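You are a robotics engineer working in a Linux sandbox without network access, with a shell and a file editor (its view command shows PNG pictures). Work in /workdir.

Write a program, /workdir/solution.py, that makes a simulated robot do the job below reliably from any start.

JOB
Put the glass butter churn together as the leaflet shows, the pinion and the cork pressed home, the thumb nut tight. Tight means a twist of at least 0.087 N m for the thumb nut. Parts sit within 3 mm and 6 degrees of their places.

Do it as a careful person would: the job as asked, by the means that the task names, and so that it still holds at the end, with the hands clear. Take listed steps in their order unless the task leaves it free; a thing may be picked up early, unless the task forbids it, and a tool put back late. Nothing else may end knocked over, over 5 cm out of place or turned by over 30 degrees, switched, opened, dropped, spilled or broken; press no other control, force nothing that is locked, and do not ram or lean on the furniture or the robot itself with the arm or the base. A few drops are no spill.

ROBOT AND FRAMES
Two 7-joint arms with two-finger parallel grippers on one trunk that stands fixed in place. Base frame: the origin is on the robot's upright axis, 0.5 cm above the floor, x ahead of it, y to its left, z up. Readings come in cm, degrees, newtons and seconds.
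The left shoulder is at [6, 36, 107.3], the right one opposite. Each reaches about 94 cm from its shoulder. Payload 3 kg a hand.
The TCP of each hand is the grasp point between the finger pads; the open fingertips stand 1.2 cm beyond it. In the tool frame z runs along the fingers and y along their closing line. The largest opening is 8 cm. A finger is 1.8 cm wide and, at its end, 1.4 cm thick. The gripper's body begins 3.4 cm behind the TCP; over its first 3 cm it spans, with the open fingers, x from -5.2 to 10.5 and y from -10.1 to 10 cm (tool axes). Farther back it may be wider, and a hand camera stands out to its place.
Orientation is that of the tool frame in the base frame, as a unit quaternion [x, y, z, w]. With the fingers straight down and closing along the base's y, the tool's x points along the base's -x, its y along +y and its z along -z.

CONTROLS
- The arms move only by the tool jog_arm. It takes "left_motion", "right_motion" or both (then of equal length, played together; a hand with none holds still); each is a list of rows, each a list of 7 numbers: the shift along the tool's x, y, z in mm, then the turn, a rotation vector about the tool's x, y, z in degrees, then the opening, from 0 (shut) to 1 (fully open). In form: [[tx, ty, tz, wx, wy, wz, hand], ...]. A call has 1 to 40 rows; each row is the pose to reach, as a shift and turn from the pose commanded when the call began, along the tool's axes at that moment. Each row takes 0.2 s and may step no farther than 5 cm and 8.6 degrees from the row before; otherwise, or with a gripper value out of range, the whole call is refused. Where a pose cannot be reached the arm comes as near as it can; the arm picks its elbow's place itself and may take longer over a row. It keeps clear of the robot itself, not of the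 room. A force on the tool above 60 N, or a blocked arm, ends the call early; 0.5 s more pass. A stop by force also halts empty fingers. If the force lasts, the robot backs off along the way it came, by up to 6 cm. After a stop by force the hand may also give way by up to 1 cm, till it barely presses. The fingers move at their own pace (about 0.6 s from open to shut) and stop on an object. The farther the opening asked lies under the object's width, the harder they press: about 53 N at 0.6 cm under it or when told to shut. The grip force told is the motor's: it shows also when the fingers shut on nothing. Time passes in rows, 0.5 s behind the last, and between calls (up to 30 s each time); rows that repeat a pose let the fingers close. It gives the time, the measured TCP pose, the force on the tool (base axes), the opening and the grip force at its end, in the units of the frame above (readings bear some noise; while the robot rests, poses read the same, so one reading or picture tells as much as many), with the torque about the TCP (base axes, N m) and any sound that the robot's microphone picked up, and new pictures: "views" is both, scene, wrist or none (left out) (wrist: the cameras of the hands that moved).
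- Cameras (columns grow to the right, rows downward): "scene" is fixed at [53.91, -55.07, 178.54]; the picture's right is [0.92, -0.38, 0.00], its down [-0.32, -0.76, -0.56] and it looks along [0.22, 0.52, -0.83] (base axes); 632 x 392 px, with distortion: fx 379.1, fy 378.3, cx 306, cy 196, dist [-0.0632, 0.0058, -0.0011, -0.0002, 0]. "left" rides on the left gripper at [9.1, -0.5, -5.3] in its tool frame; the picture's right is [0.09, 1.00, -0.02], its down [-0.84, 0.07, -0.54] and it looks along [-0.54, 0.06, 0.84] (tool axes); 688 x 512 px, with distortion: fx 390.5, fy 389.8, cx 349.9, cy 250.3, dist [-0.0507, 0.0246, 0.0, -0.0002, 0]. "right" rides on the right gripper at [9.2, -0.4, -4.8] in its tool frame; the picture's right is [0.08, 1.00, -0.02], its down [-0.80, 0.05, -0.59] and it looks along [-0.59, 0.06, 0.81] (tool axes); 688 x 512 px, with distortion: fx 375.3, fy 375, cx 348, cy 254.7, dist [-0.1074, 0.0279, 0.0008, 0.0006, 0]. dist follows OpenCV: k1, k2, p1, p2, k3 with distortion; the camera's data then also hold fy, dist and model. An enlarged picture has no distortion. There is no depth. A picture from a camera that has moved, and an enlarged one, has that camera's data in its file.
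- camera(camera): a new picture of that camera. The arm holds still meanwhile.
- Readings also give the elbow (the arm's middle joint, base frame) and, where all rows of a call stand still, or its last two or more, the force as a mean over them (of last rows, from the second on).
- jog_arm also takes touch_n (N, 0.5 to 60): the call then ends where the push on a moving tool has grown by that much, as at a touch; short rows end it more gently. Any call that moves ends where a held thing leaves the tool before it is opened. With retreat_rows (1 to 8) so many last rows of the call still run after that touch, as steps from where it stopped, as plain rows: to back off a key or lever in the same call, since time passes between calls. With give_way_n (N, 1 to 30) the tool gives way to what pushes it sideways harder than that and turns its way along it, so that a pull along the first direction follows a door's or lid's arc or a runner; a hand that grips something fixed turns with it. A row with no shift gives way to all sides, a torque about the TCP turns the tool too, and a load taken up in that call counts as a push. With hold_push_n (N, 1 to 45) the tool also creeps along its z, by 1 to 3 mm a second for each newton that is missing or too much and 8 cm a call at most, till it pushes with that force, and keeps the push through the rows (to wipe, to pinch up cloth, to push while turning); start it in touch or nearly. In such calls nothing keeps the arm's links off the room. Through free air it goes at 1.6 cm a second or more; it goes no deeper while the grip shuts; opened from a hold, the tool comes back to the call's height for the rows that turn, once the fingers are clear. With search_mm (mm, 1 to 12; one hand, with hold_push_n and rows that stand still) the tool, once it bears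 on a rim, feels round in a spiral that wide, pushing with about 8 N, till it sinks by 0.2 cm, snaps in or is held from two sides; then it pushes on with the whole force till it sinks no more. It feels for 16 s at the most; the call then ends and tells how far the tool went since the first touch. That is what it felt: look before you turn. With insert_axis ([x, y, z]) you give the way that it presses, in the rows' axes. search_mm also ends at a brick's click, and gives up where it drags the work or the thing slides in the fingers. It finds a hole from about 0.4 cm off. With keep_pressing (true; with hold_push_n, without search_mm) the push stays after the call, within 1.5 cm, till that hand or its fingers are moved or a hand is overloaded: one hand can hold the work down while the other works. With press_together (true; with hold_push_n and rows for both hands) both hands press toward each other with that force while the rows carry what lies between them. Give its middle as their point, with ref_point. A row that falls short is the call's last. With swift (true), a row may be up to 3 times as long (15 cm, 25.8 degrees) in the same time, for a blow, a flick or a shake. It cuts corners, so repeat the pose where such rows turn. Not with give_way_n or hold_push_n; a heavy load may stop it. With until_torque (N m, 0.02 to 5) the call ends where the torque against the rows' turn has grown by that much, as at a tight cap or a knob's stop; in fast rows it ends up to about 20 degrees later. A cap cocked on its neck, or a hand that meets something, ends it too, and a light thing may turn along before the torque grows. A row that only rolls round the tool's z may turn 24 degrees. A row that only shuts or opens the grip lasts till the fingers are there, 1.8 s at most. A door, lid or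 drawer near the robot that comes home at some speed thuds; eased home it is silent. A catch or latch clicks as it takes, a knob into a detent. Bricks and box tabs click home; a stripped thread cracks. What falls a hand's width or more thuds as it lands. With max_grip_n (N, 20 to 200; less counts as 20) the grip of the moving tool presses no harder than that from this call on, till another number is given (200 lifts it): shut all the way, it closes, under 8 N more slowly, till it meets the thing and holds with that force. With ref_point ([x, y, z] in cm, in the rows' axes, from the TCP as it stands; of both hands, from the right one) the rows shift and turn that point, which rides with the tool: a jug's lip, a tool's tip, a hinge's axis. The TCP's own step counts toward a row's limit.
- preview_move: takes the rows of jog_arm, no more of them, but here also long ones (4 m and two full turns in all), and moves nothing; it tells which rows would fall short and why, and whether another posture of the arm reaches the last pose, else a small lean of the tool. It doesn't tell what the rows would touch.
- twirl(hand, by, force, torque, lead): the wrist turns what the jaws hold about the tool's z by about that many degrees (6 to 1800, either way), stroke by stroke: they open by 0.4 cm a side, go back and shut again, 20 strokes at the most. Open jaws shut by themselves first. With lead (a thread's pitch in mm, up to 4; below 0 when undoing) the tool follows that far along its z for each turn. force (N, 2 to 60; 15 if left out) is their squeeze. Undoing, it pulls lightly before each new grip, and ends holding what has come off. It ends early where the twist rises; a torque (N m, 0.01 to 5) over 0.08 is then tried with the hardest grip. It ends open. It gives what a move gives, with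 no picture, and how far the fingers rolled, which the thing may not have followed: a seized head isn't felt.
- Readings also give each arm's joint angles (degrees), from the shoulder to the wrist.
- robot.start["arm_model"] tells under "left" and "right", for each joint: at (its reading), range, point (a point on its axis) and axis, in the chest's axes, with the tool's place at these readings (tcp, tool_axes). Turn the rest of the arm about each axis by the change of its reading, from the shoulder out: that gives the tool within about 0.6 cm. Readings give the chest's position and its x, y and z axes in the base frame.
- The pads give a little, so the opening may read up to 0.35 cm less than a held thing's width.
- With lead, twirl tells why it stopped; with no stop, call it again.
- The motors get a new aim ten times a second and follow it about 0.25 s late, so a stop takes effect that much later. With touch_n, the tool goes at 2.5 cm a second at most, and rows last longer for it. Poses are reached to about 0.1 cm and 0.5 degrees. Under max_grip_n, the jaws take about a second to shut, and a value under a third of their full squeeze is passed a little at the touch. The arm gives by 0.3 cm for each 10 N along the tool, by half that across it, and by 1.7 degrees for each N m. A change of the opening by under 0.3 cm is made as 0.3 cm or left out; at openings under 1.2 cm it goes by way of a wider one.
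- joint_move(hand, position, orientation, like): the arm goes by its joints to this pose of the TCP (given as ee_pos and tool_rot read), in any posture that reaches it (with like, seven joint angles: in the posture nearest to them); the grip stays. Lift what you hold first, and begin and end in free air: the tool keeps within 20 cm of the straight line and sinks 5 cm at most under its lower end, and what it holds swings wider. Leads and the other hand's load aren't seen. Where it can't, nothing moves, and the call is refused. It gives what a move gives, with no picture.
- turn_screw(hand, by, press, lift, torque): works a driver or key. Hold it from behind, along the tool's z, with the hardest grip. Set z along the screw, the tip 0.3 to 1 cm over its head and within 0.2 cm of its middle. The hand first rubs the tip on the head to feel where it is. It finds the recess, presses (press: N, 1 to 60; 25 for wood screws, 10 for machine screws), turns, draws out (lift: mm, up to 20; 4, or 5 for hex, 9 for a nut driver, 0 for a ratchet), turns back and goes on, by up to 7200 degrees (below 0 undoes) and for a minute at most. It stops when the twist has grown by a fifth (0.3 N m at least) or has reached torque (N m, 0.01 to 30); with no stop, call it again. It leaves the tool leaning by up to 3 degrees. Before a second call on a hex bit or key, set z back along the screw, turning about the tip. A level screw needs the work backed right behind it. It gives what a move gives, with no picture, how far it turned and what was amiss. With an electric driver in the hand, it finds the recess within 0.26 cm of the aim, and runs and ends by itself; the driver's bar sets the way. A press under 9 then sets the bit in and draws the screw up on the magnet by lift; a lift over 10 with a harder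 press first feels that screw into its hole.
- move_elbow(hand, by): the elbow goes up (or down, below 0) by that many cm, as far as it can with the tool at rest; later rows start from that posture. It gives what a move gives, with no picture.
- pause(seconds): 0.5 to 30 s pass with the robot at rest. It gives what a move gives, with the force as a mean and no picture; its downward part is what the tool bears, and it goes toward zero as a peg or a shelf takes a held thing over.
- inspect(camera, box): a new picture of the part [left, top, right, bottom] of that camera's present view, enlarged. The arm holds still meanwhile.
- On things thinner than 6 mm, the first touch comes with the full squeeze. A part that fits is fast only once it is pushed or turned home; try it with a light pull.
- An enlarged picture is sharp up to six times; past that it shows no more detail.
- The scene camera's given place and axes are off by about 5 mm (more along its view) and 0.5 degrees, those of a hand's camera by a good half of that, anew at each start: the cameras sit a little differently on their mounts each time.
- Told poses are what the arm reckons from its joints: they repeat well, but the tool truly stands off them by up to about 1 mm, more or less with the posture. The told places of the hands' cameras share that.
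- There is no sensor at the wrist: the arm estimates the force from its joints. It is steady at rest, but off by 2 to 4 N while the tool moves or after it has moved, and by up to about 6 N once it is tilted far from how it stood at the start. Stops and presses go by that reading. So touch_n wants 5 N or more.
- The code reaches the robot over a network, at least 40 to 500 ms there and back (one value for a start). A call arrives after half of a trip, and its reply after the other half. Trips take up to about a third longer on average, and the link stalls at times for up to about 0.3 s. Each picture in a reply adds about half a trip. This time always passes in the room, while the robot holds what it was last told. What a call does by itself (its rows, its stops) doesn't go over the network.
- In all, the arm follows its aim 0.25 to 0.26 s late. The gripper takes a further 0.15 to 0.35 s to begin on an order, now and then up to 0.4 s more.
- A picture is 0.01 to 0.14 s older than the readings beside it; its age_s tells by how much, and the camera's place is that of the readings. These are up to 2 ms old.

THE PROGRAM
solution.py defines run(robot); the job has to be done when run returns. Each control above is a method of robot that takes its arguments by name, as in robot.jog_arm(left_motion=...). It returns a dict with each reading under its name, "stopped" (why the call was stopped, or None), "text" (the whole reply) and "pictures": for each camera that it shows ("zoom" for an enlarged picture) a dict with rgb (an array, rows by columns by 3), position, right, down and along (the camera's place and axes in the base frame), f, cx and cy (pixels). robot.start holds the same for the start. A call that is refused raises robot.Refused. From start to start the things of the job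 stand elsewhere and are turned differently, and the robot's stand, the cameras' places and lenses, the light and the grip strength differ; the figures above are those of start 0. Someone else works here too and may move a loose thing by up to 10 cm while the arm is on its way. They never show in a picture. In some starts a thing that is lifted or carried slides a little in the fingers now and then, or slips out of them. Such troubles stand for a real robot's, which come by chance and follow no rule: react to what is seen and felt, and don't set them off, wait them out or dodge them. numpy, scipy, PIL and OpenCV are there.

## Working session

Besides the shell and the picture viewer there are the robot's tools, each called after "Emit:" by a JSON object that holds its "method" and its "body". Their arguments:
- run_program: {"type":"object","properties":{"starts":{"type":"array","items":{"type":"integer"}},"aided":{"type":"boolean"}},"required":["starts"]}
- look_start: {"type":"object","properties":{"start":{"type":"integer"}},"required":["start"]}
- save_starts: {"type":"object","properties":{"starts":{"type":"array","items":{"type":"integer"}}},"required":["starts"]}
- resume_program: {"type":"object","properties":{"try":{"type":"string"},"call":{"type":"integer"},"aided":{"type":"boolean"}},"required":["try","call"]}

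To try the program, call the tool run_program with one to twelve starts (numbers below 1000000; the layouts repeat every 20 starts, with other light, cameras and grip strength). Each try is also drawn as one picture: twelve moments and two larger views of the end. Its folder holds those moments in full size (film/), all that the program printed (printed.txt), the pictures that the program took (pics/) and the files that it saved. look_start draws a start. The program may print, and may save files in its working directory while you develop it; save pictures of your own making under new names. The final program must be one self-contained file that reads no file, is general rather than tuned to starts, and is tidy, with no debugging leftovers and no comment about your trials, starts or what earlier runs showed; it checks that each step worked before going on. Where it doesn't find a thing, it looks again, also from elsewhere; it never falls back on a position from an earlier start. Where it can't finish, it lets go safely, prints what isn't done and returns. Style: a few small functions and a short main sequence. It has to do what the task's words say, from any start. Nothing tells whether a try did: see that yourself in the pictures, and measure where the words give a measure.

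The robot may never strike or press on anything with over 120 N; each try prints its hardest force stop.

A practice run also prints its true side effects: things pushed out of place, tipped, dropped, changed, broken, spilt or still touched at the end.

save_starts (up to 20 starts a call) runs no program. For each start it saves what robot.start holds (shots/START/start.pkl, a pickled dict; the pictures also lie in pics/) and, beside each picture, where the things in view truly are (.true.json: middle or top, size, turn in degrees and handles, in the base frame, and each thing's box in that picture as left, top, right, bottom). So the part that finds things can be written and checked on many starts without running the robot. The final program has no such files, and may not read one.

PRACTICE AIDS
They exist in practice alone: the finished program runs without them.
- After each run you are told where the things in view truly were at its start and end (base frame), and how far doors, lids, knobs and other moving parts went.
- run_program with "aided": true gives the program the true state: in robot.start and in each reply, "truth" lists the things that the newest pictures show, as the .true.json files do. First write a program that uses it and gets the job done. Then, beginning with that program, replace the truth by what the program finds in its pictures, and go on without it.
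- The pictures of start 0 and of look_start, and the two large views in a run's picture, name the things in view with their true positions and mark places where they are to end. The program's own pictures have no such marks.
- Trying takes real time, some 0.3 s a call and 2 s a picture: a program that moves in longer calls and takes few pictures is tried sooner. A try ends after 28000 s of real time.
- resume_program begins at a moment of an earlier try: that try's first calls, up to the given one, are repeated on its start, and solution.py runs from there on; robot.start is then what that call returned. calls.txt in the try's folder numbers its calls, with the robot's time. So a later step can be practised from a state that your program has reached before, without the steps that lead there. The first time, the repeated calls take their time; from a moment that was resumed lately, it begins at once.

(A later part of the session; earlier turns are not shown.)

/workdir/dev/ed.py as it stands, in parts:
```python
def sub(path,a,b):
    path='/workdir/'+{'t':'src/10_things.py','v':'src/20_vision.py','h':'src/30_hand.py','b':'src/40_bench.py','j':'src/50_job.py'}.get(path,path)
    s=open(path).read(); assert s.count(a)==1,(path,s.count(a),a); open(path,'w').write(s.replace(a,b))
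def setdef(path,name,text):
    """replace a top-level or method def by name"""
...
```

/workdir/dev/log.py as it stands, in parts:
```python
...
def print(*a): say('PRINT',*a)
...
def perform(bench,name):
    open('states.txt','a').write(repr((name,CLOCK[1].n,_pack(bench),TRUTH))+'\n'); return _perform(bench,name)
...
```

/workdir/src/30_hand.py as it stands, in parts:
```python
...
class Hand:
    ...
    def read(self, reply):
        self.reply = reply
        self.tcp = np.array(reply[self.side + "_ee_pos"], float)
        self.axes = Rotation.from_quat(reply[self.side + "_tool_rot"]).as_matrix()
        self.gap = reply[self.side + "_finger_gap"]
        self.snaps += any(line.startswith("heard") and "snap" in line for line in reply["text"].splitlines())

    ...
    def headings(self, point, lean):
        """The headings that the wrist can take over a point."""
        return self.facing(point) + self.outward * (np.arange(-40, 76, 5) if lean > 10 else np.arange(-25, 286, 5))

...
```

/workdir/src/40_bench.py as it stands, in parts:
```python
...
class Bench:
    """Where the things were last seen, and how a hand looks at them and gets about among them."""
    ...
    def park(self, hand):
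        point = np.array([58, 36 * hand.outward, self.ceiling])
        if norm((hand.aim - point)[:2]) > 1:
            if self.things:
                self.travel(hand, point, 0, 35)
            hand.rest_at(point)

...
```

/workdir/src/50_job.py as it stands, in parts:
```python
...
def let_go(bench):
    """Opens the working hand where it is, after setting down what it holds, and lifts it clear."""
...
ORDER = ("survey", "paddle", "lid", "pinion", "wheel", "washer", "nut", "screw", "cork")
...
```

```bash
cd /workdir && cat src/50_job.py
```

```text
# ---------------------------------------------------------------- choosing how to hold the hand

def seat_of(bench, name):
    """A part as it is to sit on its base."""
    step = STEPS[name]
    base = bench.things[step.base]
    yaw = base.yaw
    if name == "lid":   # its stud is to point away from the hand that will turn the nut
        hand = nearer_hand(bench)
        yaw = hand.facing(base.foot) + (20 if hand.side == "left" else -5)
    foot = base.foot + (level(base.yaw) * step.seat[0] + UP * step.seat[1]) * bench.scale
    return Thing(name, foot, bench.scale, turn(UP * yaw))


def nearer_hand(bench):
    return min(bench.hands.values(), key=lambda hand: norm(bench.things["jar"].foot - hand.shoulder))


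def opening_for(part):
    return round(max(STEPS[part.name].width * part.scale[0] + 1.1, 2.6), 1)


def strain(bench, hand, part, heading, lean, rise):
    """How awkward a grip is: crowded, near the end of the arm's reach (up to `rise` above it), or askew."""
    point = grip_point(part, lean)
    posts = np.vstack([bench.cylinders(without=part.name), part.cylinders()])
    posts = posts[norm(posts[:, :2] - point[:2]) > posts[:, 3]]
    body = point + gripper_points(opening_for(part)) @ attitude(heading, lean).T
    room = np.maximum(norm(body[:, None, :2] - posts[:, :2]) - posts[:, 3], body[:, 2:] - posts[:, 2]).min(0)
    spare = min(hand.spare_reach(point + UP * z, heading, lean) for z in (0, rise))
    return (5 * (room.min(initial=9) < 0.1) + 0.4 * (np.maximum(1.2 - room, 0) ** 2).sum() + 10 * (spare < 0.2)
            + 0.2 * max(2.5 - spare, 0) + abs(heading - hand.facing(point)) * (lean + 3) / 8000)


def plan(bench, hand, part, goal, leans, any_turn):
    """The least awkward way to bring a part to a goal: strain, lean, heading to take it, heading to leave it."""
    rise = 15 if part.name == "paddle" else 8 if part.name == "lid" else 4
    options = []
    for lean in leans:
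        takes, leaves = hand.headings(part.foot, lean), hand.headings(goal.foot, lean)
        costs = np.add.outer([strain(bench, hand, part, heading, lean, rise) for heading in takes],
                             [strain(bench, hand, goal, heading, lean, rise) for heading in leaves])
        if not any_turn:
            costs += (wrap(leaves - takes[:, None] - goal.yaw + part.yaw) / (25 if part.name == "lid" else 8)) ** 2
        take, leave = np.unravel_index(costs.argmin(), costs.shape)
        options.append((costs.min() + 0.01 * abs(lean - leans[0]), lean, takes[take], leaves[leave]))
    return min(options)


# ---------------------------------------------------------------- handling a part

def has_lost(hand):
    return hand.gap < 0.3 * STEPS[hand.hold.name].width


def check_hold(hand):
    """Measures how the part sits in the fingers."""
    part = hand.held
    if has_lost(hand):
        raise Trouble(f"the {part.name} is not in the fingers")
    yaws = (0, -5, 5, -10, 10) if part.shape.wires or part.shape.turns else (0,)
    fits = []
    for margin, tips in ((0.4, (0,)), (1.2, (-7, 7, -15, 15, -24, 24, -34, 34))):
        view = hand.zoom(part.hull(), 1.5 * margin)
        guesses = [part.swung(UP * yaw, hand.tcp).swung(hand.axes[:, 1] * tip, hand.tcp) for yaw in yaws for tip in tips]
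        fits += [fit([view], search(view, guess, margin, margin / 8)[0], freedom(0.3, 0.3, 3), reach=12)
                 for guess in guesses]
        seen, share = max(fits, key=lambda found: found[1])
        if share > 0.7:
            break
    if share > 0.5:
        hand.held = seen
    if share <= 0.5 or seen.tilt > 10:
        raise Trouble(f"the {part.name} does not sit well in the fingers")


def straddle(hand, point):
    """Lowers the open fingers round a part."""
    hand.move(at_height(point, hand.aim[2]))
    if hand.move(point, step=0.5, touch_n=10):
        raise Trouble("the fingers met something on their way down")
    hand.settle(0.07)


def pick(bench, hand, name, heading, lean):
    hand.grip(opening_for(bench.things[name]))
    part = bench.examine(hand, name, heading, lean, freedom(height=0.2, tilt=2))
    straddle(hand, grip_point(part, lean))
    hand.held, hand.origin = bench.things.pop(name), (part, heading)
    hand.grip(0, max_grip_n=STEPS[name].squeeze)
    hand.move(hand.aim + UP * 2.5, step=0.8)
    check_hold(hand)


def pose_for(hand, goal, heading, keyed=False):
    """The TCP's place, heading and lean that stand the held part upright at a goal."""
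    lean = np.clip(np.degrees(np.arctan2(hand.hold.axes[0, 2], -hand.hold.axes[2, 2])), -10, 55)
    lean = hand.lean if abs(lean - hand.lean) < 1 else lean
    if keyed:
        heading += wrap(goal.yaw - bearing(attitude(heading, lean) @ hand.hold.axes[:, 0]))
    return goal.foot - attitude(heading, lean) @ hand.hold.foot, heading, lean


def lower(hand, height):
    """Lowers the held part till it bears on something. Gives how far above this height its foot stays."""
    for _ in range(2):
        hand.move(hand.aim - UP * (hand.held.foot[2] - height + 0.9), step=0.25, touch_n=7)
        if hand.held.foot[2] - height < 0.2 or has_lost(hand):
            break
    return hand.held.foot[2] - height


def release(bench, hand):
    part = hand.held
    hand.loosen(opening_for(part))
    hand.held = None
    bench.things[part.name] = part
    hand.move(hand.aim + UP * 2.5, step=1)


def put_down(bench, hand, goal, heading):
    bench.travel(hand, *pose_for(hand, replace(goal, foot=goal.foot + UP * 2.6), heading))
    hand.settle(0.07)
    lower(hand, goal.foot[2])
    release(bench, hand)


def turn_round(bench, hand, name, yaw):
    """Lifts a part with the hand upright and puts it down again, turned toward a yaw."""
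    goal = replace(bench.things[name], axes=turn(UP * yaw))
    _, lean, take, leave = plan(bench, hand, bench.things[name], goal, (0,), any_turn=False)
    pick(bench, hand, name, take, lean)
    put_down(bench, hand, hand.origin[0], leave)


def take_up(bench, hand, name):
    """Picks a part up so that it can be fitted. Gives the heading to fit it with."""
    leans, keyed = (35, 41, 47), bool(SHAPES[name].turns)
    for _ in range(3):
        part, seat = bench.things[name], seat_of(bench, name)
        least, _, best_take, best_leave = plan(bench, hand, replace(part, axes=seat.axes), seat, leans, any_turn=True)
        cost, lean, take, leave = plan(bench, hand, part, seat, leans, any_turn=not keyed)
        if cost < least + 1:
            break
        turn_round(bench, hand, name, seat.yaw + best_take - best_leave)
    pick(bench, hand, name, take, lean)
    return leave


# ---------------------------------------------------------------- fitting a part

def find_entry(bench, hand, name, heading):
    """Looks past the held part at the point where it has to be threaded on."""
    step, seat = STEPS[name], seat_of(bench, name)
    point, heading, lean = pose_for(hand, seat, heading, keyed=name == "wheel")
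    back = 2.8 + hand.hold.cylinders()[:, 3].max()
    point = point + UP * ((step.entry - step.seat[1]) * bench.scale[2] + 1.5) - level(heading) * back
    bench.behold(hand, step.guide, point, heading, lean, freedom(height=0.04, tilt=2 * (name == "lid")))
    if name == "lid":
        return bench.things["paddle"].world([0, 0, 16.4])
    entry = bench.things[step.base].world([step.seat[0], 0, step.entry])
    if not step.mark:
        return entry
    slack = 1.0 if name == "cork" else 0.2
    mark, share = recognise(hand.zoom(entry[None], 1 + slack), Thing(step.mark, entry, bench.scale), slack,
                            freedom(0.1, 0.02))
    if share < mark.shape.found:
        raise Trouble(f"the {step.mark} for the {name} does not show")
    return mark.foot


def thread_on(bench, hand, name, heading):
    """Brings the held part over its place and down onto it."""
    for trial in range(5):
        entry = find_entry(bench, hand, name, heading) + (trial > 1) * 0.1 * level(trial * 120)
        seat = seat_of(bench, name)
        above = replace(seat, foot=entry + UP * 0.5)
        bench.travel(hand, *pose_for(hand, above, heading, keyed=name == "wheel"))
        check_hold(hand)
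        point, heading, lean = pose_for(hand, above, heading, keyed=name == "wheel")
        hand.move(at_height(point, hand.aim[2]), heading, lean)
        if not hand.move(point, step=0.5, touch_n=10):
            hand.settle(0.035)
            if name == "lid" and not hand.move(hand.aim - UP * 2.8, step=0.25, touch_n=8):
                hand.move(hand.aim + at_height(seat.foot - entry, -1), step=0.3, touch_n=10)   # rights the paddle
            if -0.75 < lower(hand, seat.foot[2]) < (0.9 if STEPS[name].pressed else 0.65):
                return
        if has_lost(hand):
            raise Trouble(f"the {name} has left the fingers")
        hand.move(at_height(hand.aim, max(point[2], hand.aim[2]) + 0.5), step=0.5)
    raise Trouble(f"the {name} does not go on")


def press_home(hand, snaps):
    """Presses the held part till one more snap is heard.

    Between presses the fingers take it farther back. The cork needs that, to keep them off the lid's boss.
    """
    for force in (15 if hand.hold.name == "cork" else 45, 45, 45):
        hand.press(force)
        hand.press(3, dwell=4)
        if force == 45 and hand.snaps > snaps:
            return True
        part = hand.held
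        hand.loosen(opening_for(part))
        hand.move(grip_point(part, hand.lean) - 0.5 * level(hand.heading))
        hand.grip(0)
        hand.held = part
    return False


def is_seated(bench, name):
    part, seat = bench.things[name], seat_of(bench, name)
    loose = 2 if name == "paddle" else 1   # it leans till the lid holds it
    return norm((part.foot - seat.foot)[:2]) < 0.6 * loose > abs(part.foot - seat.foot)[2] and part.tilt < 4 * loose


def install(bench, name):
    """Takes a part, fits it and looks whether it sits in its place."""
    hand = bench.engage(STEPS[name].side)
    unknown = [other for other in STEPS if other not in bench.things and STEPS[other].side == hand.side]
    if name in unknown:
        bench.scan(hand, name, unknown[1:])
    if not is_seated(bench, name):
        snaps = hand.snaps
        thread_on(bench, hand, name, take_up(bench, hand, name))
        home = not STEPS[name].pressed or press_home(hand, snaps)
        release(bench, hand)
        if not home:
            raise Impasse(f"the {name} does not snap home")
        point = hand.aim + UP * 2 - level(hand.heading) * 5
        bench.behold(hand, name, point, hand.heading, hand.lean, freedom(height=0.08, tilt=2))
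        if not is_seated(bench, name):
            raise Trouble(f"the {name} does not sit in its place")
    bench.fitted.append(name)


# ---------------------------------------------------------------- the thumb nut

PITCH, NUT_HOME = 0.125, 4.75


def behold_churn(bench, hand):
    """Finds how the churn stands by its two gears. Gives its yaw."""
    heading = hand.facing(bench.things["lid"].foot)
    point = bench.things["lid"].world([2, 0, 13]) - level(heading) * 5
    for name in ("pinion", "wheel"):
        bench.behold(hand, name, point, heading, 35, freedom(height=0.04), slack=1.6)
    return bench.things["lid"].yaw


def straddle_nut(bench, hand):
    """Puts the open fingers round the nut. Gives the point that they turn about."""
    hand.grip(opening_for(bench.things["nut"]))
    bench.behold(hand, "wheel", seat_of(bench, "nut").foot + UP * 4, bench.things["wheel"].yaw, 35, freedom())
    centre = at_height(bench.things["wheel"].foot, bench.things["lid"].world([0, 0, NUT_HOME + 0.45])[2] + 1.42)
    straddle(hand, centre)
    return centre


def churn_swing(bench, hand):
    """How far the churn has turned clockwise round the held nut since it was last seen."""
    wheel = bench.things["wheel"]
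    seen = bench.glance(hand, wheel, 0.25, freedom(0.3, 0.05, 0.5))[0]
    if not seen or hand.gap < 0.7 * STEPS["nut"].width:
        raise Trouble("the nut is no longer between the fingers")
    swing = wrap(wheel.yaw - seen.yaw)
    bench.note(bench.things["lid"].swung(-UP * swing, wheel.foot))
    return swing


def screw_nut(bench):
    """Runs the nut down in strokes that keep clear of the crank handle.

    The hand presses on the nut meanwhile, which brakes the churn on the counter with well over the twist
    that is asked for. So the nut is tight when it starts to drag the churn round.
    """
    hand = bench.engage(nearer_hand(bench).side)
    yaw = behold_churn(bench, hand)
    centre, opening = straddle_nut(bench, hand), hand.opening
    half = min(np.degrees(np.arccos((1.62 / bench.scale[0] + 0.32) / HANDLE)), 37.5)
    thread = 360 * (STEPS["nut"].seat[1] - NUT_HOME) * bench.scale[2] / PITCH
    swings = []
    while sum(swings[-2:]) < 13 and bench.screwed < 1.5 * thread:
        push, looks = (12, 1) if bench.screwed < 0.8 * thread else (25, 5)
        hand.move(centre, bench.things["wheel"].yaw + half, 35)
        hand.settle(0.12)
        hand.grip(0, max_grip_n=200)
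        for look in range(looks):
            if sum(swings[-2:]) < 13:
                hand.press(push, 0 if look else 4, -2 * half / looks)
                swings.append(churn_swing(bench, hand))
                bench.screwed += 2 * half / looks - swings[-1]
        hand.press(3, dwell=2)
        hand.loosen(opening)
    hand.move(hand.aim + UP * 3, step=1)
    if wrap(yaw - behold_churn(bench, hand)) < 8 or not 0.7 < bench.screwed / thread < 1.5:
        raise Trouble("the nut does not get tight")


# ---------------------------------------------------------------- the job

def recover(bench, missing):
    """Frees the hands, putting back what they hold, and looks for what is missing."""
    hand = bench.working
    if hand.hold and has_lost(hand):
        missing = hand.hold.name
        release(bench, hand)
    elif hand.hold:
        put_down(bench, hand, *hand.origin)
    else:
        let_go(bench)
    if missing:
        bench.scan(hand, missing)
    else:
        bench.park(hand)


def let_go(bench):
    """Opens the working hand where it is, after setting down what it holds, and lifts it clear."""
    hand = bench.working
    if hand.hold:
        lower(hand, bench.counter)
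        release(bench, hand)
    elif hand.opening == 0:
        hand.grip(hand.gap + 1.2)
        hand.move(hand.aim + UP * 3, step=1)


def perform(bench, step):
    """Does a step, and after trouble puts things right and does it again."""
    trouble = None
    for _ in range(7):
        try:
            if trouble:
                recover(bench, trouble.missing)
            return bench.survey() if step == "survey" else screw_nut(bench) if step == "screw" else install(bench, step)
        except Trouble as new_trouble:
            trouble = new_trouble
    raise Impasse(trouble)


ORDER = ("survey", "paddle", "lid", "pinion", "wheel", "washer", "nut", "screw", "cork")


def run(robot):
    bench = Bench(robot)
    for number, step in enumerate(ORDER):
        try:
            perform(bench, step)
        except (Impasse, robot.Refused) as reason:
            print(f"Stopped, because {reason}. Not done: {', '.join(ORDER[number:])}.")
            let_go(bench)
            break
    bench.park(bench.working)
```

```bash
cd /workdir; for f in dev/build.py dev/ed.py dev/lib.py dev/log.py dev/rec.py dev/resume.py dev/show.py dev/sum.sh dev/f.sh dev/sw.sh dev/viz.py dev/head.py dev/mont.py; do echo "### $f"; cat $f; done; ls runs | tail -30
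```

```text
### dev/build.py
"""python3 dev/build.py [extra files...] : concatenate src/*.py (+ dev add-ons) into solution.py"""
import sys,glob
files=sorted(glob.glob('/workdir/src/*.py'))+sys.argv[1:]
s='\n\n'.join(open(f).read() for f in files)
compile(s,'solution.py','exec'); open('/workdir/solution.py','w').write(s); print(len(s.split('\n')),'lines')
### dev/ed.py
def sub(path,a,b):
    path='/workdir/'+{'t':'src/10_things.py','v':'src/20_vision.py','h':'src/30_hand.py','b':'src/40_bench.py','j':'src/50_job.py'}.get(path,path)
    s=open(path).read(); assert s.count(a)==1,(path,s.count(a),a); open(path,'w').write(s.replace(a,b))
def setdef(path,name,text):
    """replace a top-level or method def by name"""
    import re
    path='/workdir/'+{'t':'src/10_things.py','v':'src/20_vision.py','h':'src/30_hand.py','b':'src/40_bench.py','j':'src/50_job.py'}.get(path,path)
    L=open(path).read().split('\n'); i=[k for k,l in enumerate(L) if re.match(r'\s*def '+name+r'\(',l)]; assert len(i)==1,(name,i); i=i[0]
    ind=len(L[i])-len(L[i].lstrip()); j=i+1
    while j<len(L) and (not L[j].strip() or len(L[j])-len(L[j].lstrip())>ind): j+=1
    while not L[j-1].strip(): j-=1
    L[i:j]=text.strip('\n').split('\n') if text.strip() else []
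    open(path,'w').write('\n'.join(L))
### dev/lib.py
import glob,sys,pickle,json,time
sys.path.insert(0,'/workdir/dev')
from mont import mont
for _f in sorted(glob.glob('/workdir/src/*.py')): exec(compile(open(_f).read(),_f,'exec'))
np.set_printoptions(suppress=True, precision=2, linewidth=200)
exec(open('/workdir/dev/viz.py').read())
### dev/log.py
# ---- dev: logging
import time as _time
FITS=[]; DEPTH=[0]; CLOCK=[0,None]
LOG=open('log.txt','w'); _print=print
def say(*a): _print(f'{CLOCK[0]:4.0f} #{CLOCK[1].n}'+' '*DEPTH[0],*a,file=LOG,flush=True)
def print(*a): say('PRINT',*a)
def _fmt(x):
    if isinstance(x,Thing):
        s=f'{x.name}{x.foot} y{x.yaw:.0f} t{x.tilt:.1f}'
        if x.name in TRUTH and 'jar' in TRUTH: t=true_thing(x.name); s+=f' ERR{x.foot-t.foot} y{wrap(x.yaw-t.yaw):.0f} t{TRUTH[x.name]["tilt"]}'
        return s
    if isinstance(x,(float,np.floating)): return f'{x:.2f}'
    if isinstance(x,(tuple,list)): return ' '.join(_fmt(y) for y in x)
    if isinstance(x,View): return f'v{x.index}'
    if isinstance(x,(Bench,Hand)) or x is None or isinstance(x,np.ndarray) and x.size>3: return ''
    return str(x)
def _trace(owner,name,enter=False,extra=None):
    f=owner[name] if isinstance(owner,dict) else getattr(owner,name)
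    def g(*a,**k):
        if enter: say('>',name,_fmt(a)); DEPTH[0]+=1
        try: r=f(*a,**k)
        finally: DEPTH[0]-=enter
        if not enter: say(name,_fmt(r),extra(*a,**k) if extra else '')
        return r
    owner.__setitem__(name,g) if isinstance(owner,dict) else setattr(owner,name,g)
_fit=fit
def fit(views,guess,spread,others=(),reach=8):
    t,q=_fit(views,guess,spread,others,reach); FITS.append(([v.index for v in views],dict(vars(t)),q,[dict(vars(o)) for o in others],dict(vars(guess)))); return t,q
def _best(): return f'q{max(f[2] for f in FITS if f[0]==FITS[-1][0]):.2f} v{FITS[-1][0]}'
_jog=Hand.jog
def _j(self,rows,**k):
    r=_jog(self,rows,**k); CLOCK[0]=self.reply['time']; heard=[l for l in self.reply['text'].split('\n') if l.startswith('heard')]+[l[-100:]+str(self.reply[self.side+'_joint angles']) for l in self.reply['text'].split('\n') if 'out of reach' in l]
    if r or heard or k.get('hold_push_n',0)>14: say('  jog',k.keys()-{'insert_axis'},str(r).replace('the force on the tool changed by as much as was asked','touch').replace('stopped in ','').split(';')[0][:110],*heard,self.tcp,'fz',self.reply[self.side+'_wrist_force'][2],'gap',self.gap)
    return r
Hand.jog=_j
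G=globals()
for n in ('install','turn_round','pick','thread_on','screw_nut','recover','put_down','stand_up'):
    if n in G: _trace(G,n,True)
for n in ('plan','lower','rough_lid','press_home','behold_churn'): _trace(G,n)
_trace(G,'is_seated',extra=lambda b,n:f'SEAT {n} {b.things[n].foot-seat_of(b,n).foot} {b.things[n].tilt:.1f}' if norm(b.things[n].foot-seat_of(b,n).foot)<3 else '')
_trace(G,'churn_swing',extra=lambda b,h:f"screwed {b.screwed:.0f} tw {h.reply[h.side+'_wrist_torque'][2] if h.side+'_wrist_torque' in h.reply else ''} gap {h.gap}")
_trace(Hand,'rest_at',extra=lambda h,p:f"{h.tcp} {h.reply[h.side+'_joint angles']} {h.reply['stopped']}")
_ti=Trouble.__init__
def _t(s,m,missing=None): _ti(s,m,missing); say('PRINT trouble:',m[:90])
Trouble.__init__=_t
_recognise=recognise; RECOG=[]
def recognise(view,guess,slack,spread,others=()):
    r=_recognise(view,guess,slack,spread,others); RECOG.append((view.index,dict(vars(guess)),slack,spread,[dict(vars(o)) for o in others],dict(vars(r[0])),r[1])); return r
_trace(G,'find_entry',extra=lambda b,h,n,*a:(_best(),true_thing(STEPS[n].base).world([STEPS[n].seat[0],0,STEPS[n].entry]) if TRUTH else ''))
_trace(G,'check_hold',extra=lambda h,*a:f'{_fmt(h.held)} {_best()} gap {h.gap} in hand {h.hold.foot}')
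_trace(Bench,'glance',extra=lambda b,h,g,*a:f'({g.name} q{FITS[-1][2]:.2f})'+(f' true {TRUTH[g.name]["centre"]} t{TRUTH[g.name]["tilt"]}' if FITS[-1][2]<.5 and g.name in TRUTH else '')); _trace(Bench,'examine'); _trace(Bench,'scan',True)
_trace(Bench,'take_measure',extra=lambda b,p:f'{b.counter:.2f} {b.scale*100}'+(f' true {true_thing("jar").foot[2]} {true_thing("jar").scale*100}' if 'jar' in TRUTH else ''))
_settle=Hand.settle
def _s(h,w):
    n=CLOCK[1].n; _settle(h,w)
    if w<.1: say('settle',w,CLOCK[1].n-n)
Hand.settle=_s
_trace(Hand,'calibrate',extra=lambda h:(h.camera_shift,_best()))
def _pack(o):
    if isinstance(o,(Bench,Hand,Thing,View)): return ('@',type(o).__name__,{k:_pack(v) for k,v in vars(o).items() if k not in('robot','reply','rgb','smooth','origin')})
    if isinstance(o,dict): return {k:_pack(v) for k,v in o.items()}
    if isinstance(o,np.ndarray): return ('@','arr',o.tolist())
    return o.item() if isinstance(o,np.generic) else o
def _unpack(o):
    if isinstance(o,tuple) and o[:1]==('@',):
        if o[1]=='arr': return np.array(o[2])
        x=object.__new__(G[o[1]]); vars(x).update(_unpack(o[2])); return x
    return {k:_unpack(v) for k,v in o.items()} if isinstance(o,dict) else o
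_perform=perform
def perform(bench,name):
    open('states.txt','a').write(repr((name,CLOCK[1].n,_pack(bench),TRUTH))+'\n'); return _perform(bench,name)
STATE=None
def _resume(robot):
    name,robot.n,b,T=STATE; TRUTH.update(T); bench=_unpack(b)
    for h in bench.hands.values(): h.robot=robot; h.reply=robot.start
    bench.working=bench.hands[bench.working.side]
    for n in ORDER[ORDER.index(name):][:STEPCOUNT]: perform(bench,n)
    bench.park(bench.working)
def _final():
    j=true_thing('jar'); l=true_thing('lid'); o=[]
    for n,s in STEPS.items():
        b=j if s.base=='jar' else l; t=true_thing(n); d=t.foot-b.world([s.seat[0],0,NUT_HOME if n=='nut' else s.seat[1]])
        o.append(f"{n[:3]} {norm(d[:2]):.1f}/{d[2]:+.1f}/{TRUTH[n]['tilt']}")
    say('FINAL',*o)
_run=run
def run(robot):
    CLOCK[1]=robot=Spy(robot); t0=_time.process_time()
    try: (_resume if STATE else _run)(robot)
    except Exception as e:
        import traceback; say('CRASH',repr(e),[f.name for f in traceback.extract_tb(e.__traceback__) if f.name!='g']); _print('CRASH',repr(e))
    finally:
        if TRUTH: robot.camera(camera='scene'); _final()
        say('END cpu',round(_time.process_time()-t0),'pics',len(REC)); pickle.dump(REC,open('rec.pkl','wb')); pickle.dump(FITS,open('fits.pkl','wb')); pickle.dump(RECOG,open('recog.pkl','wb'))
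### dev/rec.py
# ---- dev: record views and truth
import pickle
np.set_printoptions(suppress=True, precision=2, linewidth=200)
REC=[]; TRUTH={}; TAG=['']
def _key(n): return n.split()[-1].replace('bung','cork') if 'board' not in n else n.split()[1]+'board'
def _truth(r):
    for t in r.get('truth',[]) or []: TRUTH[_key(t['name'])]=t
    return r
class Spy:
    def __init__(s,robot): s._r=robot; s.start=_truth(robot.start); s.Refused=robot.Refused; s.n=0
    def __getattr__(s,k):
        def f(**kw): s.n+=1; return _truth(getattr(s._r,k)(**kw))
        return f
_vinit=View.__init__
def _v(self,picture,hand):
    _vinit(self,picture,hand); self.index=len(REC)
    pic=dict(picture); pic['png']=cv2.imencode('.png',np.asarray(pic.pop('rgb'),np.uint8))[1]
    REC.append(dict(pic=pic,side=hand.side,p=hand.tcp,R=hand.axes,gap=hand.gap,tint=0,cal=(hand.camera_turn,hand.camera_shift),tag=TAG[0],T=dict(TRUTH)))
View.__init__=_v
def true_thing(n,T=TRUTH):
    t=T[n]; sx=T['jar']['size'][0]/11.6; sz=T['jar']['size'][2]/13.16
    return Thing(n,np.array([*t['centre'][:2],t['foot_top_z'][0]]),np.array([sx,sx,sz]),turn(UP*t['yaw']))
### dev/resume.py
"""resume.py RUN STEP [count]: builds solution.py to go on from the start of STEP of that run; prints the call number"""
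import sys,subprocess
st=[l for l in open(f'/workdir/runs/{sys.argv[1]}/states.txt') if l.startswith(f"('{sys.argv[2]}'")][0]
open('/tmp/state.py','w').write(f'STATE={st}STEPCOUNT={(sys.argv[3:] or [99])[0]}\n')
subprocess.run('python3 dev/build.py dev/rec.py dev/log.py /tmp/state.py'.split()+sys.argv[4:]); print('call',eval(st)[1])
### dev/show.py
"""show.py run view... : draws the best fits on recorded views"""
exec(open('/workdir/dev/lib.py').read())
run=sys.argv[1]; R=load(run); F=pickle.load(open(f'/workdir/runs/{run}/fits.pkl','rb')); ims=[]
for a in sys.argv[2:]:
    i=int(a.rstrip('r')); f=[x for x in F if x[0]==[i]]
    if f and a[-1]!='r': b=max(f,key=lambda x:x[2]); ims.append(draw(view(R[i]),[Thing(**b[1])],[Thing(**o) for o in b[3]],f'{i} {b[1]["name"]} {b[2]:.2f}'))
    else: ims.append(draw(view(R[i]),[],text=str(i)))
n=len(ims); cv2.imwrite('/tmp/a.png',mont(ims,2 if n in(2,4) else 3 if n<10 else 4,.7 if n<5 else .6 if n<10 else .5))
### dev/sum.sh
for r in runs/$1*; do echo "== ${r#runs/} $(grep END $r/log.txt | tr -s ' ') $(grep -o 'FINAL.*' $r/log.txt)"; grep -E 'PRINT|CRASH|left the tool|crack|thud' $r/log.txt | tr -s ' ' | cut -c1-130 | head -${2:-5}; done
### dev/f.sh
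# f.sh RUN from to n [exclude]
sed -n "/$2/,/$3/p" runs/$1/log.txt | grep -v " plan ${5:+\|$5}" | sed 's/ in hand/ ih/; s/(right hand): //; s/(left hand): //; s/  */ /g; s/\[ /[/g; s/array//; s/ t0 / /' | head -$4 | cut -c1-${W:-135}; echo
### dev/sw.sh
# sw.sh RUN : swing list (screwed:swing:torque)
grep churn_swing runs/$1/log.txt | sed -E 's/.*churn_swing (-?[0-9]+)\.[0-9]+ screwed (-?[0-9]+) tw *([^ ]*) gap (.*)/\2:\1/' | tr '\n' ' '; echo
### dev/viz.py
from types import SimpleNamespace as NS
def mkview(d,cal=None,tint=np.zeros(2)):
    h=NS(tcp=np.array(d['p']),axes=np.array(d['R']),gap=d['gap'],tint=tint,camera_turn=np.eye(3),camera_shift=np.zeros(3))
    if cal is not None: h.camera_turn,h.camera_shift=cal
    return View(d['pic'],h)
def draw(view,things,others=(),text=''):
    im=np.clip(view.rgb[...,::-1],0,255).astype(np.uint8).copy()
    for t in things:
        pts,_=outline(t,view,7/view.density(t.foot),others)
        for u in view.project(t.world(pts)):
            if np.all(abs(u)<5000): cv2.circle(im,(int(u[0]*8),int(u[1]*8)),8,(0,255,255),-1,cv2.LINE_AA,3)
    cv2.putText(im,text,(5,22),0,.7,(0,0,0),4); cv2.putText(im,text,(5,22),0,.7,(255,255,255),1)
    return im
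def load(run):
    R=pickle.load(open(f'/workdir/runs/{run}/rec.pkl','rb'))
    return R
def view(d,cal=None,tint=None):
    pic=dict(d['pic'],rgb=cv2.imdecode(d['pic']['png'],1))
    return mkview(dict(d,pic=pic),d['cal'] if cal is None else cal,d['tint'] if tint is None else tint)
def true_thing(n,T):
    t=T[n]; sx=T['jar']['size'][0]/11.6; sz=T['jar']['size'][2]/13.16
    return Thing(n,np.array([*t['centre'][:2],t['foot_top_z'][0]]),np.array([sx,sx,sz]),turn(UP*t['yaw']))
NOCAL=(np.eye(3),np.zeros(3))
def tint_of(R,side):
    return np.median(np.vstack([chroma(view(d).rgb)[:300].reshape(-1,2) for d in R if d['tag']=='survey' and d['side']==side]),0)
def zooms(R,n): return [d for d in R if d['tag']==n and 'dist' not in d['pic']]
STARTS=[20,21,22,23,25,30,33,36]
### dev/head.py
def run(robot):
    L,R=Arm(robot,'left'),Arm(robot,'right')
    r=robot.camera(camera='scene'); S=r['pictures']['scene']; keep=R.r; R.take(r); R.r=keep; R.snap()
    sx=T['jar']['size'][0]/11.6; sz=T['jar']['size'][2]/13.16
    def carry(n,g,w,target,clear,force=40,first=False):
        Rm=lean(R.heading(g),35)
        if first: R.swing([*g[:2],J[2]+24],Rm,like=[0,10,0,110,0,40,-170])
        else: R.go([*g[:2],R.cp[2]],Rm)
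        R.grip(w); R.fine(g,Rm); R.say(n+' at'); R.grip(0,max_grip_n=force); R.say(n+' held'); R.snap(R.p,3); tell(n)
        R.go([*g[:2],J[2]+26],step=2); R.snap(); tell(n)
        off=R.R.T@(c(n)-R.p)
        Rm=lean(R.heading(target),35); p=target-Rm@off
        R.go([*p[:2],R.cp[2]],Rm,step=3); R.fine(p+UP*clear,Rm); R.snap(R.p,3); R.say('over'); tell(n)
        R.go(p-UP*1,step=.2,touch_n=7); R.say('down'); print('   short',R.p-p); R.snap(); tell(n,'jar')
        return p
    def leave(n,w):
        R.grip(w); R.go([*R.cp[:2],J[2]+26]); R.snap(J+UP*16,6); tell(n,'lid','jar')
    J=c('jar')
    stud=lambda:c('lid')+flat(T['lid']['yaw'])*4.25*sx
### dev/mont.py
import sys, cv2, numpy as np
def mont(ims, cols, scale=1.0):
    ims=[cv2.resize(i,None,fx=scale,fy=scale,interpolation=cv2.INTER_AREA) if scale!=1 else i for i in ims]
    h=max(i.shape[0] for i in ims); w=max(i.shape[1] for i in ims)
    rows=(len(ims)+cols-1)//cols
    out=np.zeros((rows*h,cols*w,3),np.uint8)
    for k,i in enumerate(ims):
        if i.ndim==2: i=np.dstack([i]*3)
        out[k//cols*h:k//cols*h+i.shape[0],k%cols*w:k%cols*w+i.shape[1]]=i
    return out
if __name__=='__main__':
    cv2.imwrite(sys.argv[1],mont([cv2.imread(f) for f in sys.argv[4:]],int(sys.argv[2]),float(sys.argv[3])))
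015_start36
016_start40
017_start40
018_start40
018_start41
018_start42
018_start43
019_start40
019_start41
019_start42
019_start43
020_start41
021_start44
021_start45
021_start46
021_start47
021_start48
021_start49
021_start50
021_start51
022_start45
023_start45
024_start47
025_start47
026_start52
026_start53
026_start54
026_start55
027_start54
028_start54
```

View /workdir/start0/pics/000_scene.png

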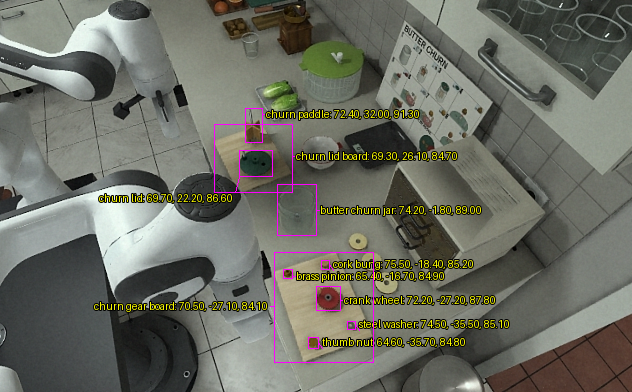

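```bash
cd /workdir && python3 - <<'E'
exec(open('dev/ed.py').read())
sub('h','np.arange(-25, 286, 5)','np.arange(-55, 246, 5)')
setdef('j','run','''
def run(robot):
    bench = Bench(robot)
    for number, step in enumerate(ORDER):
        try:
            perform(bench, step)
        except (Impasse, robot.Refused) as reason:
            print(f"Stopped, because {reason}. Not done: {', '.join(ORDER[number:])}.")
            break
    try:
        let_go(bench)
        bench.park(bench.working)
    except (Trouble, robot.Refused) as reason:
        print(f"The hand could not be taken clear: {reason}.")
''')
E
python3 dev/build.py dev/rec.py dev/log.py
```

```text
1322 lines
```

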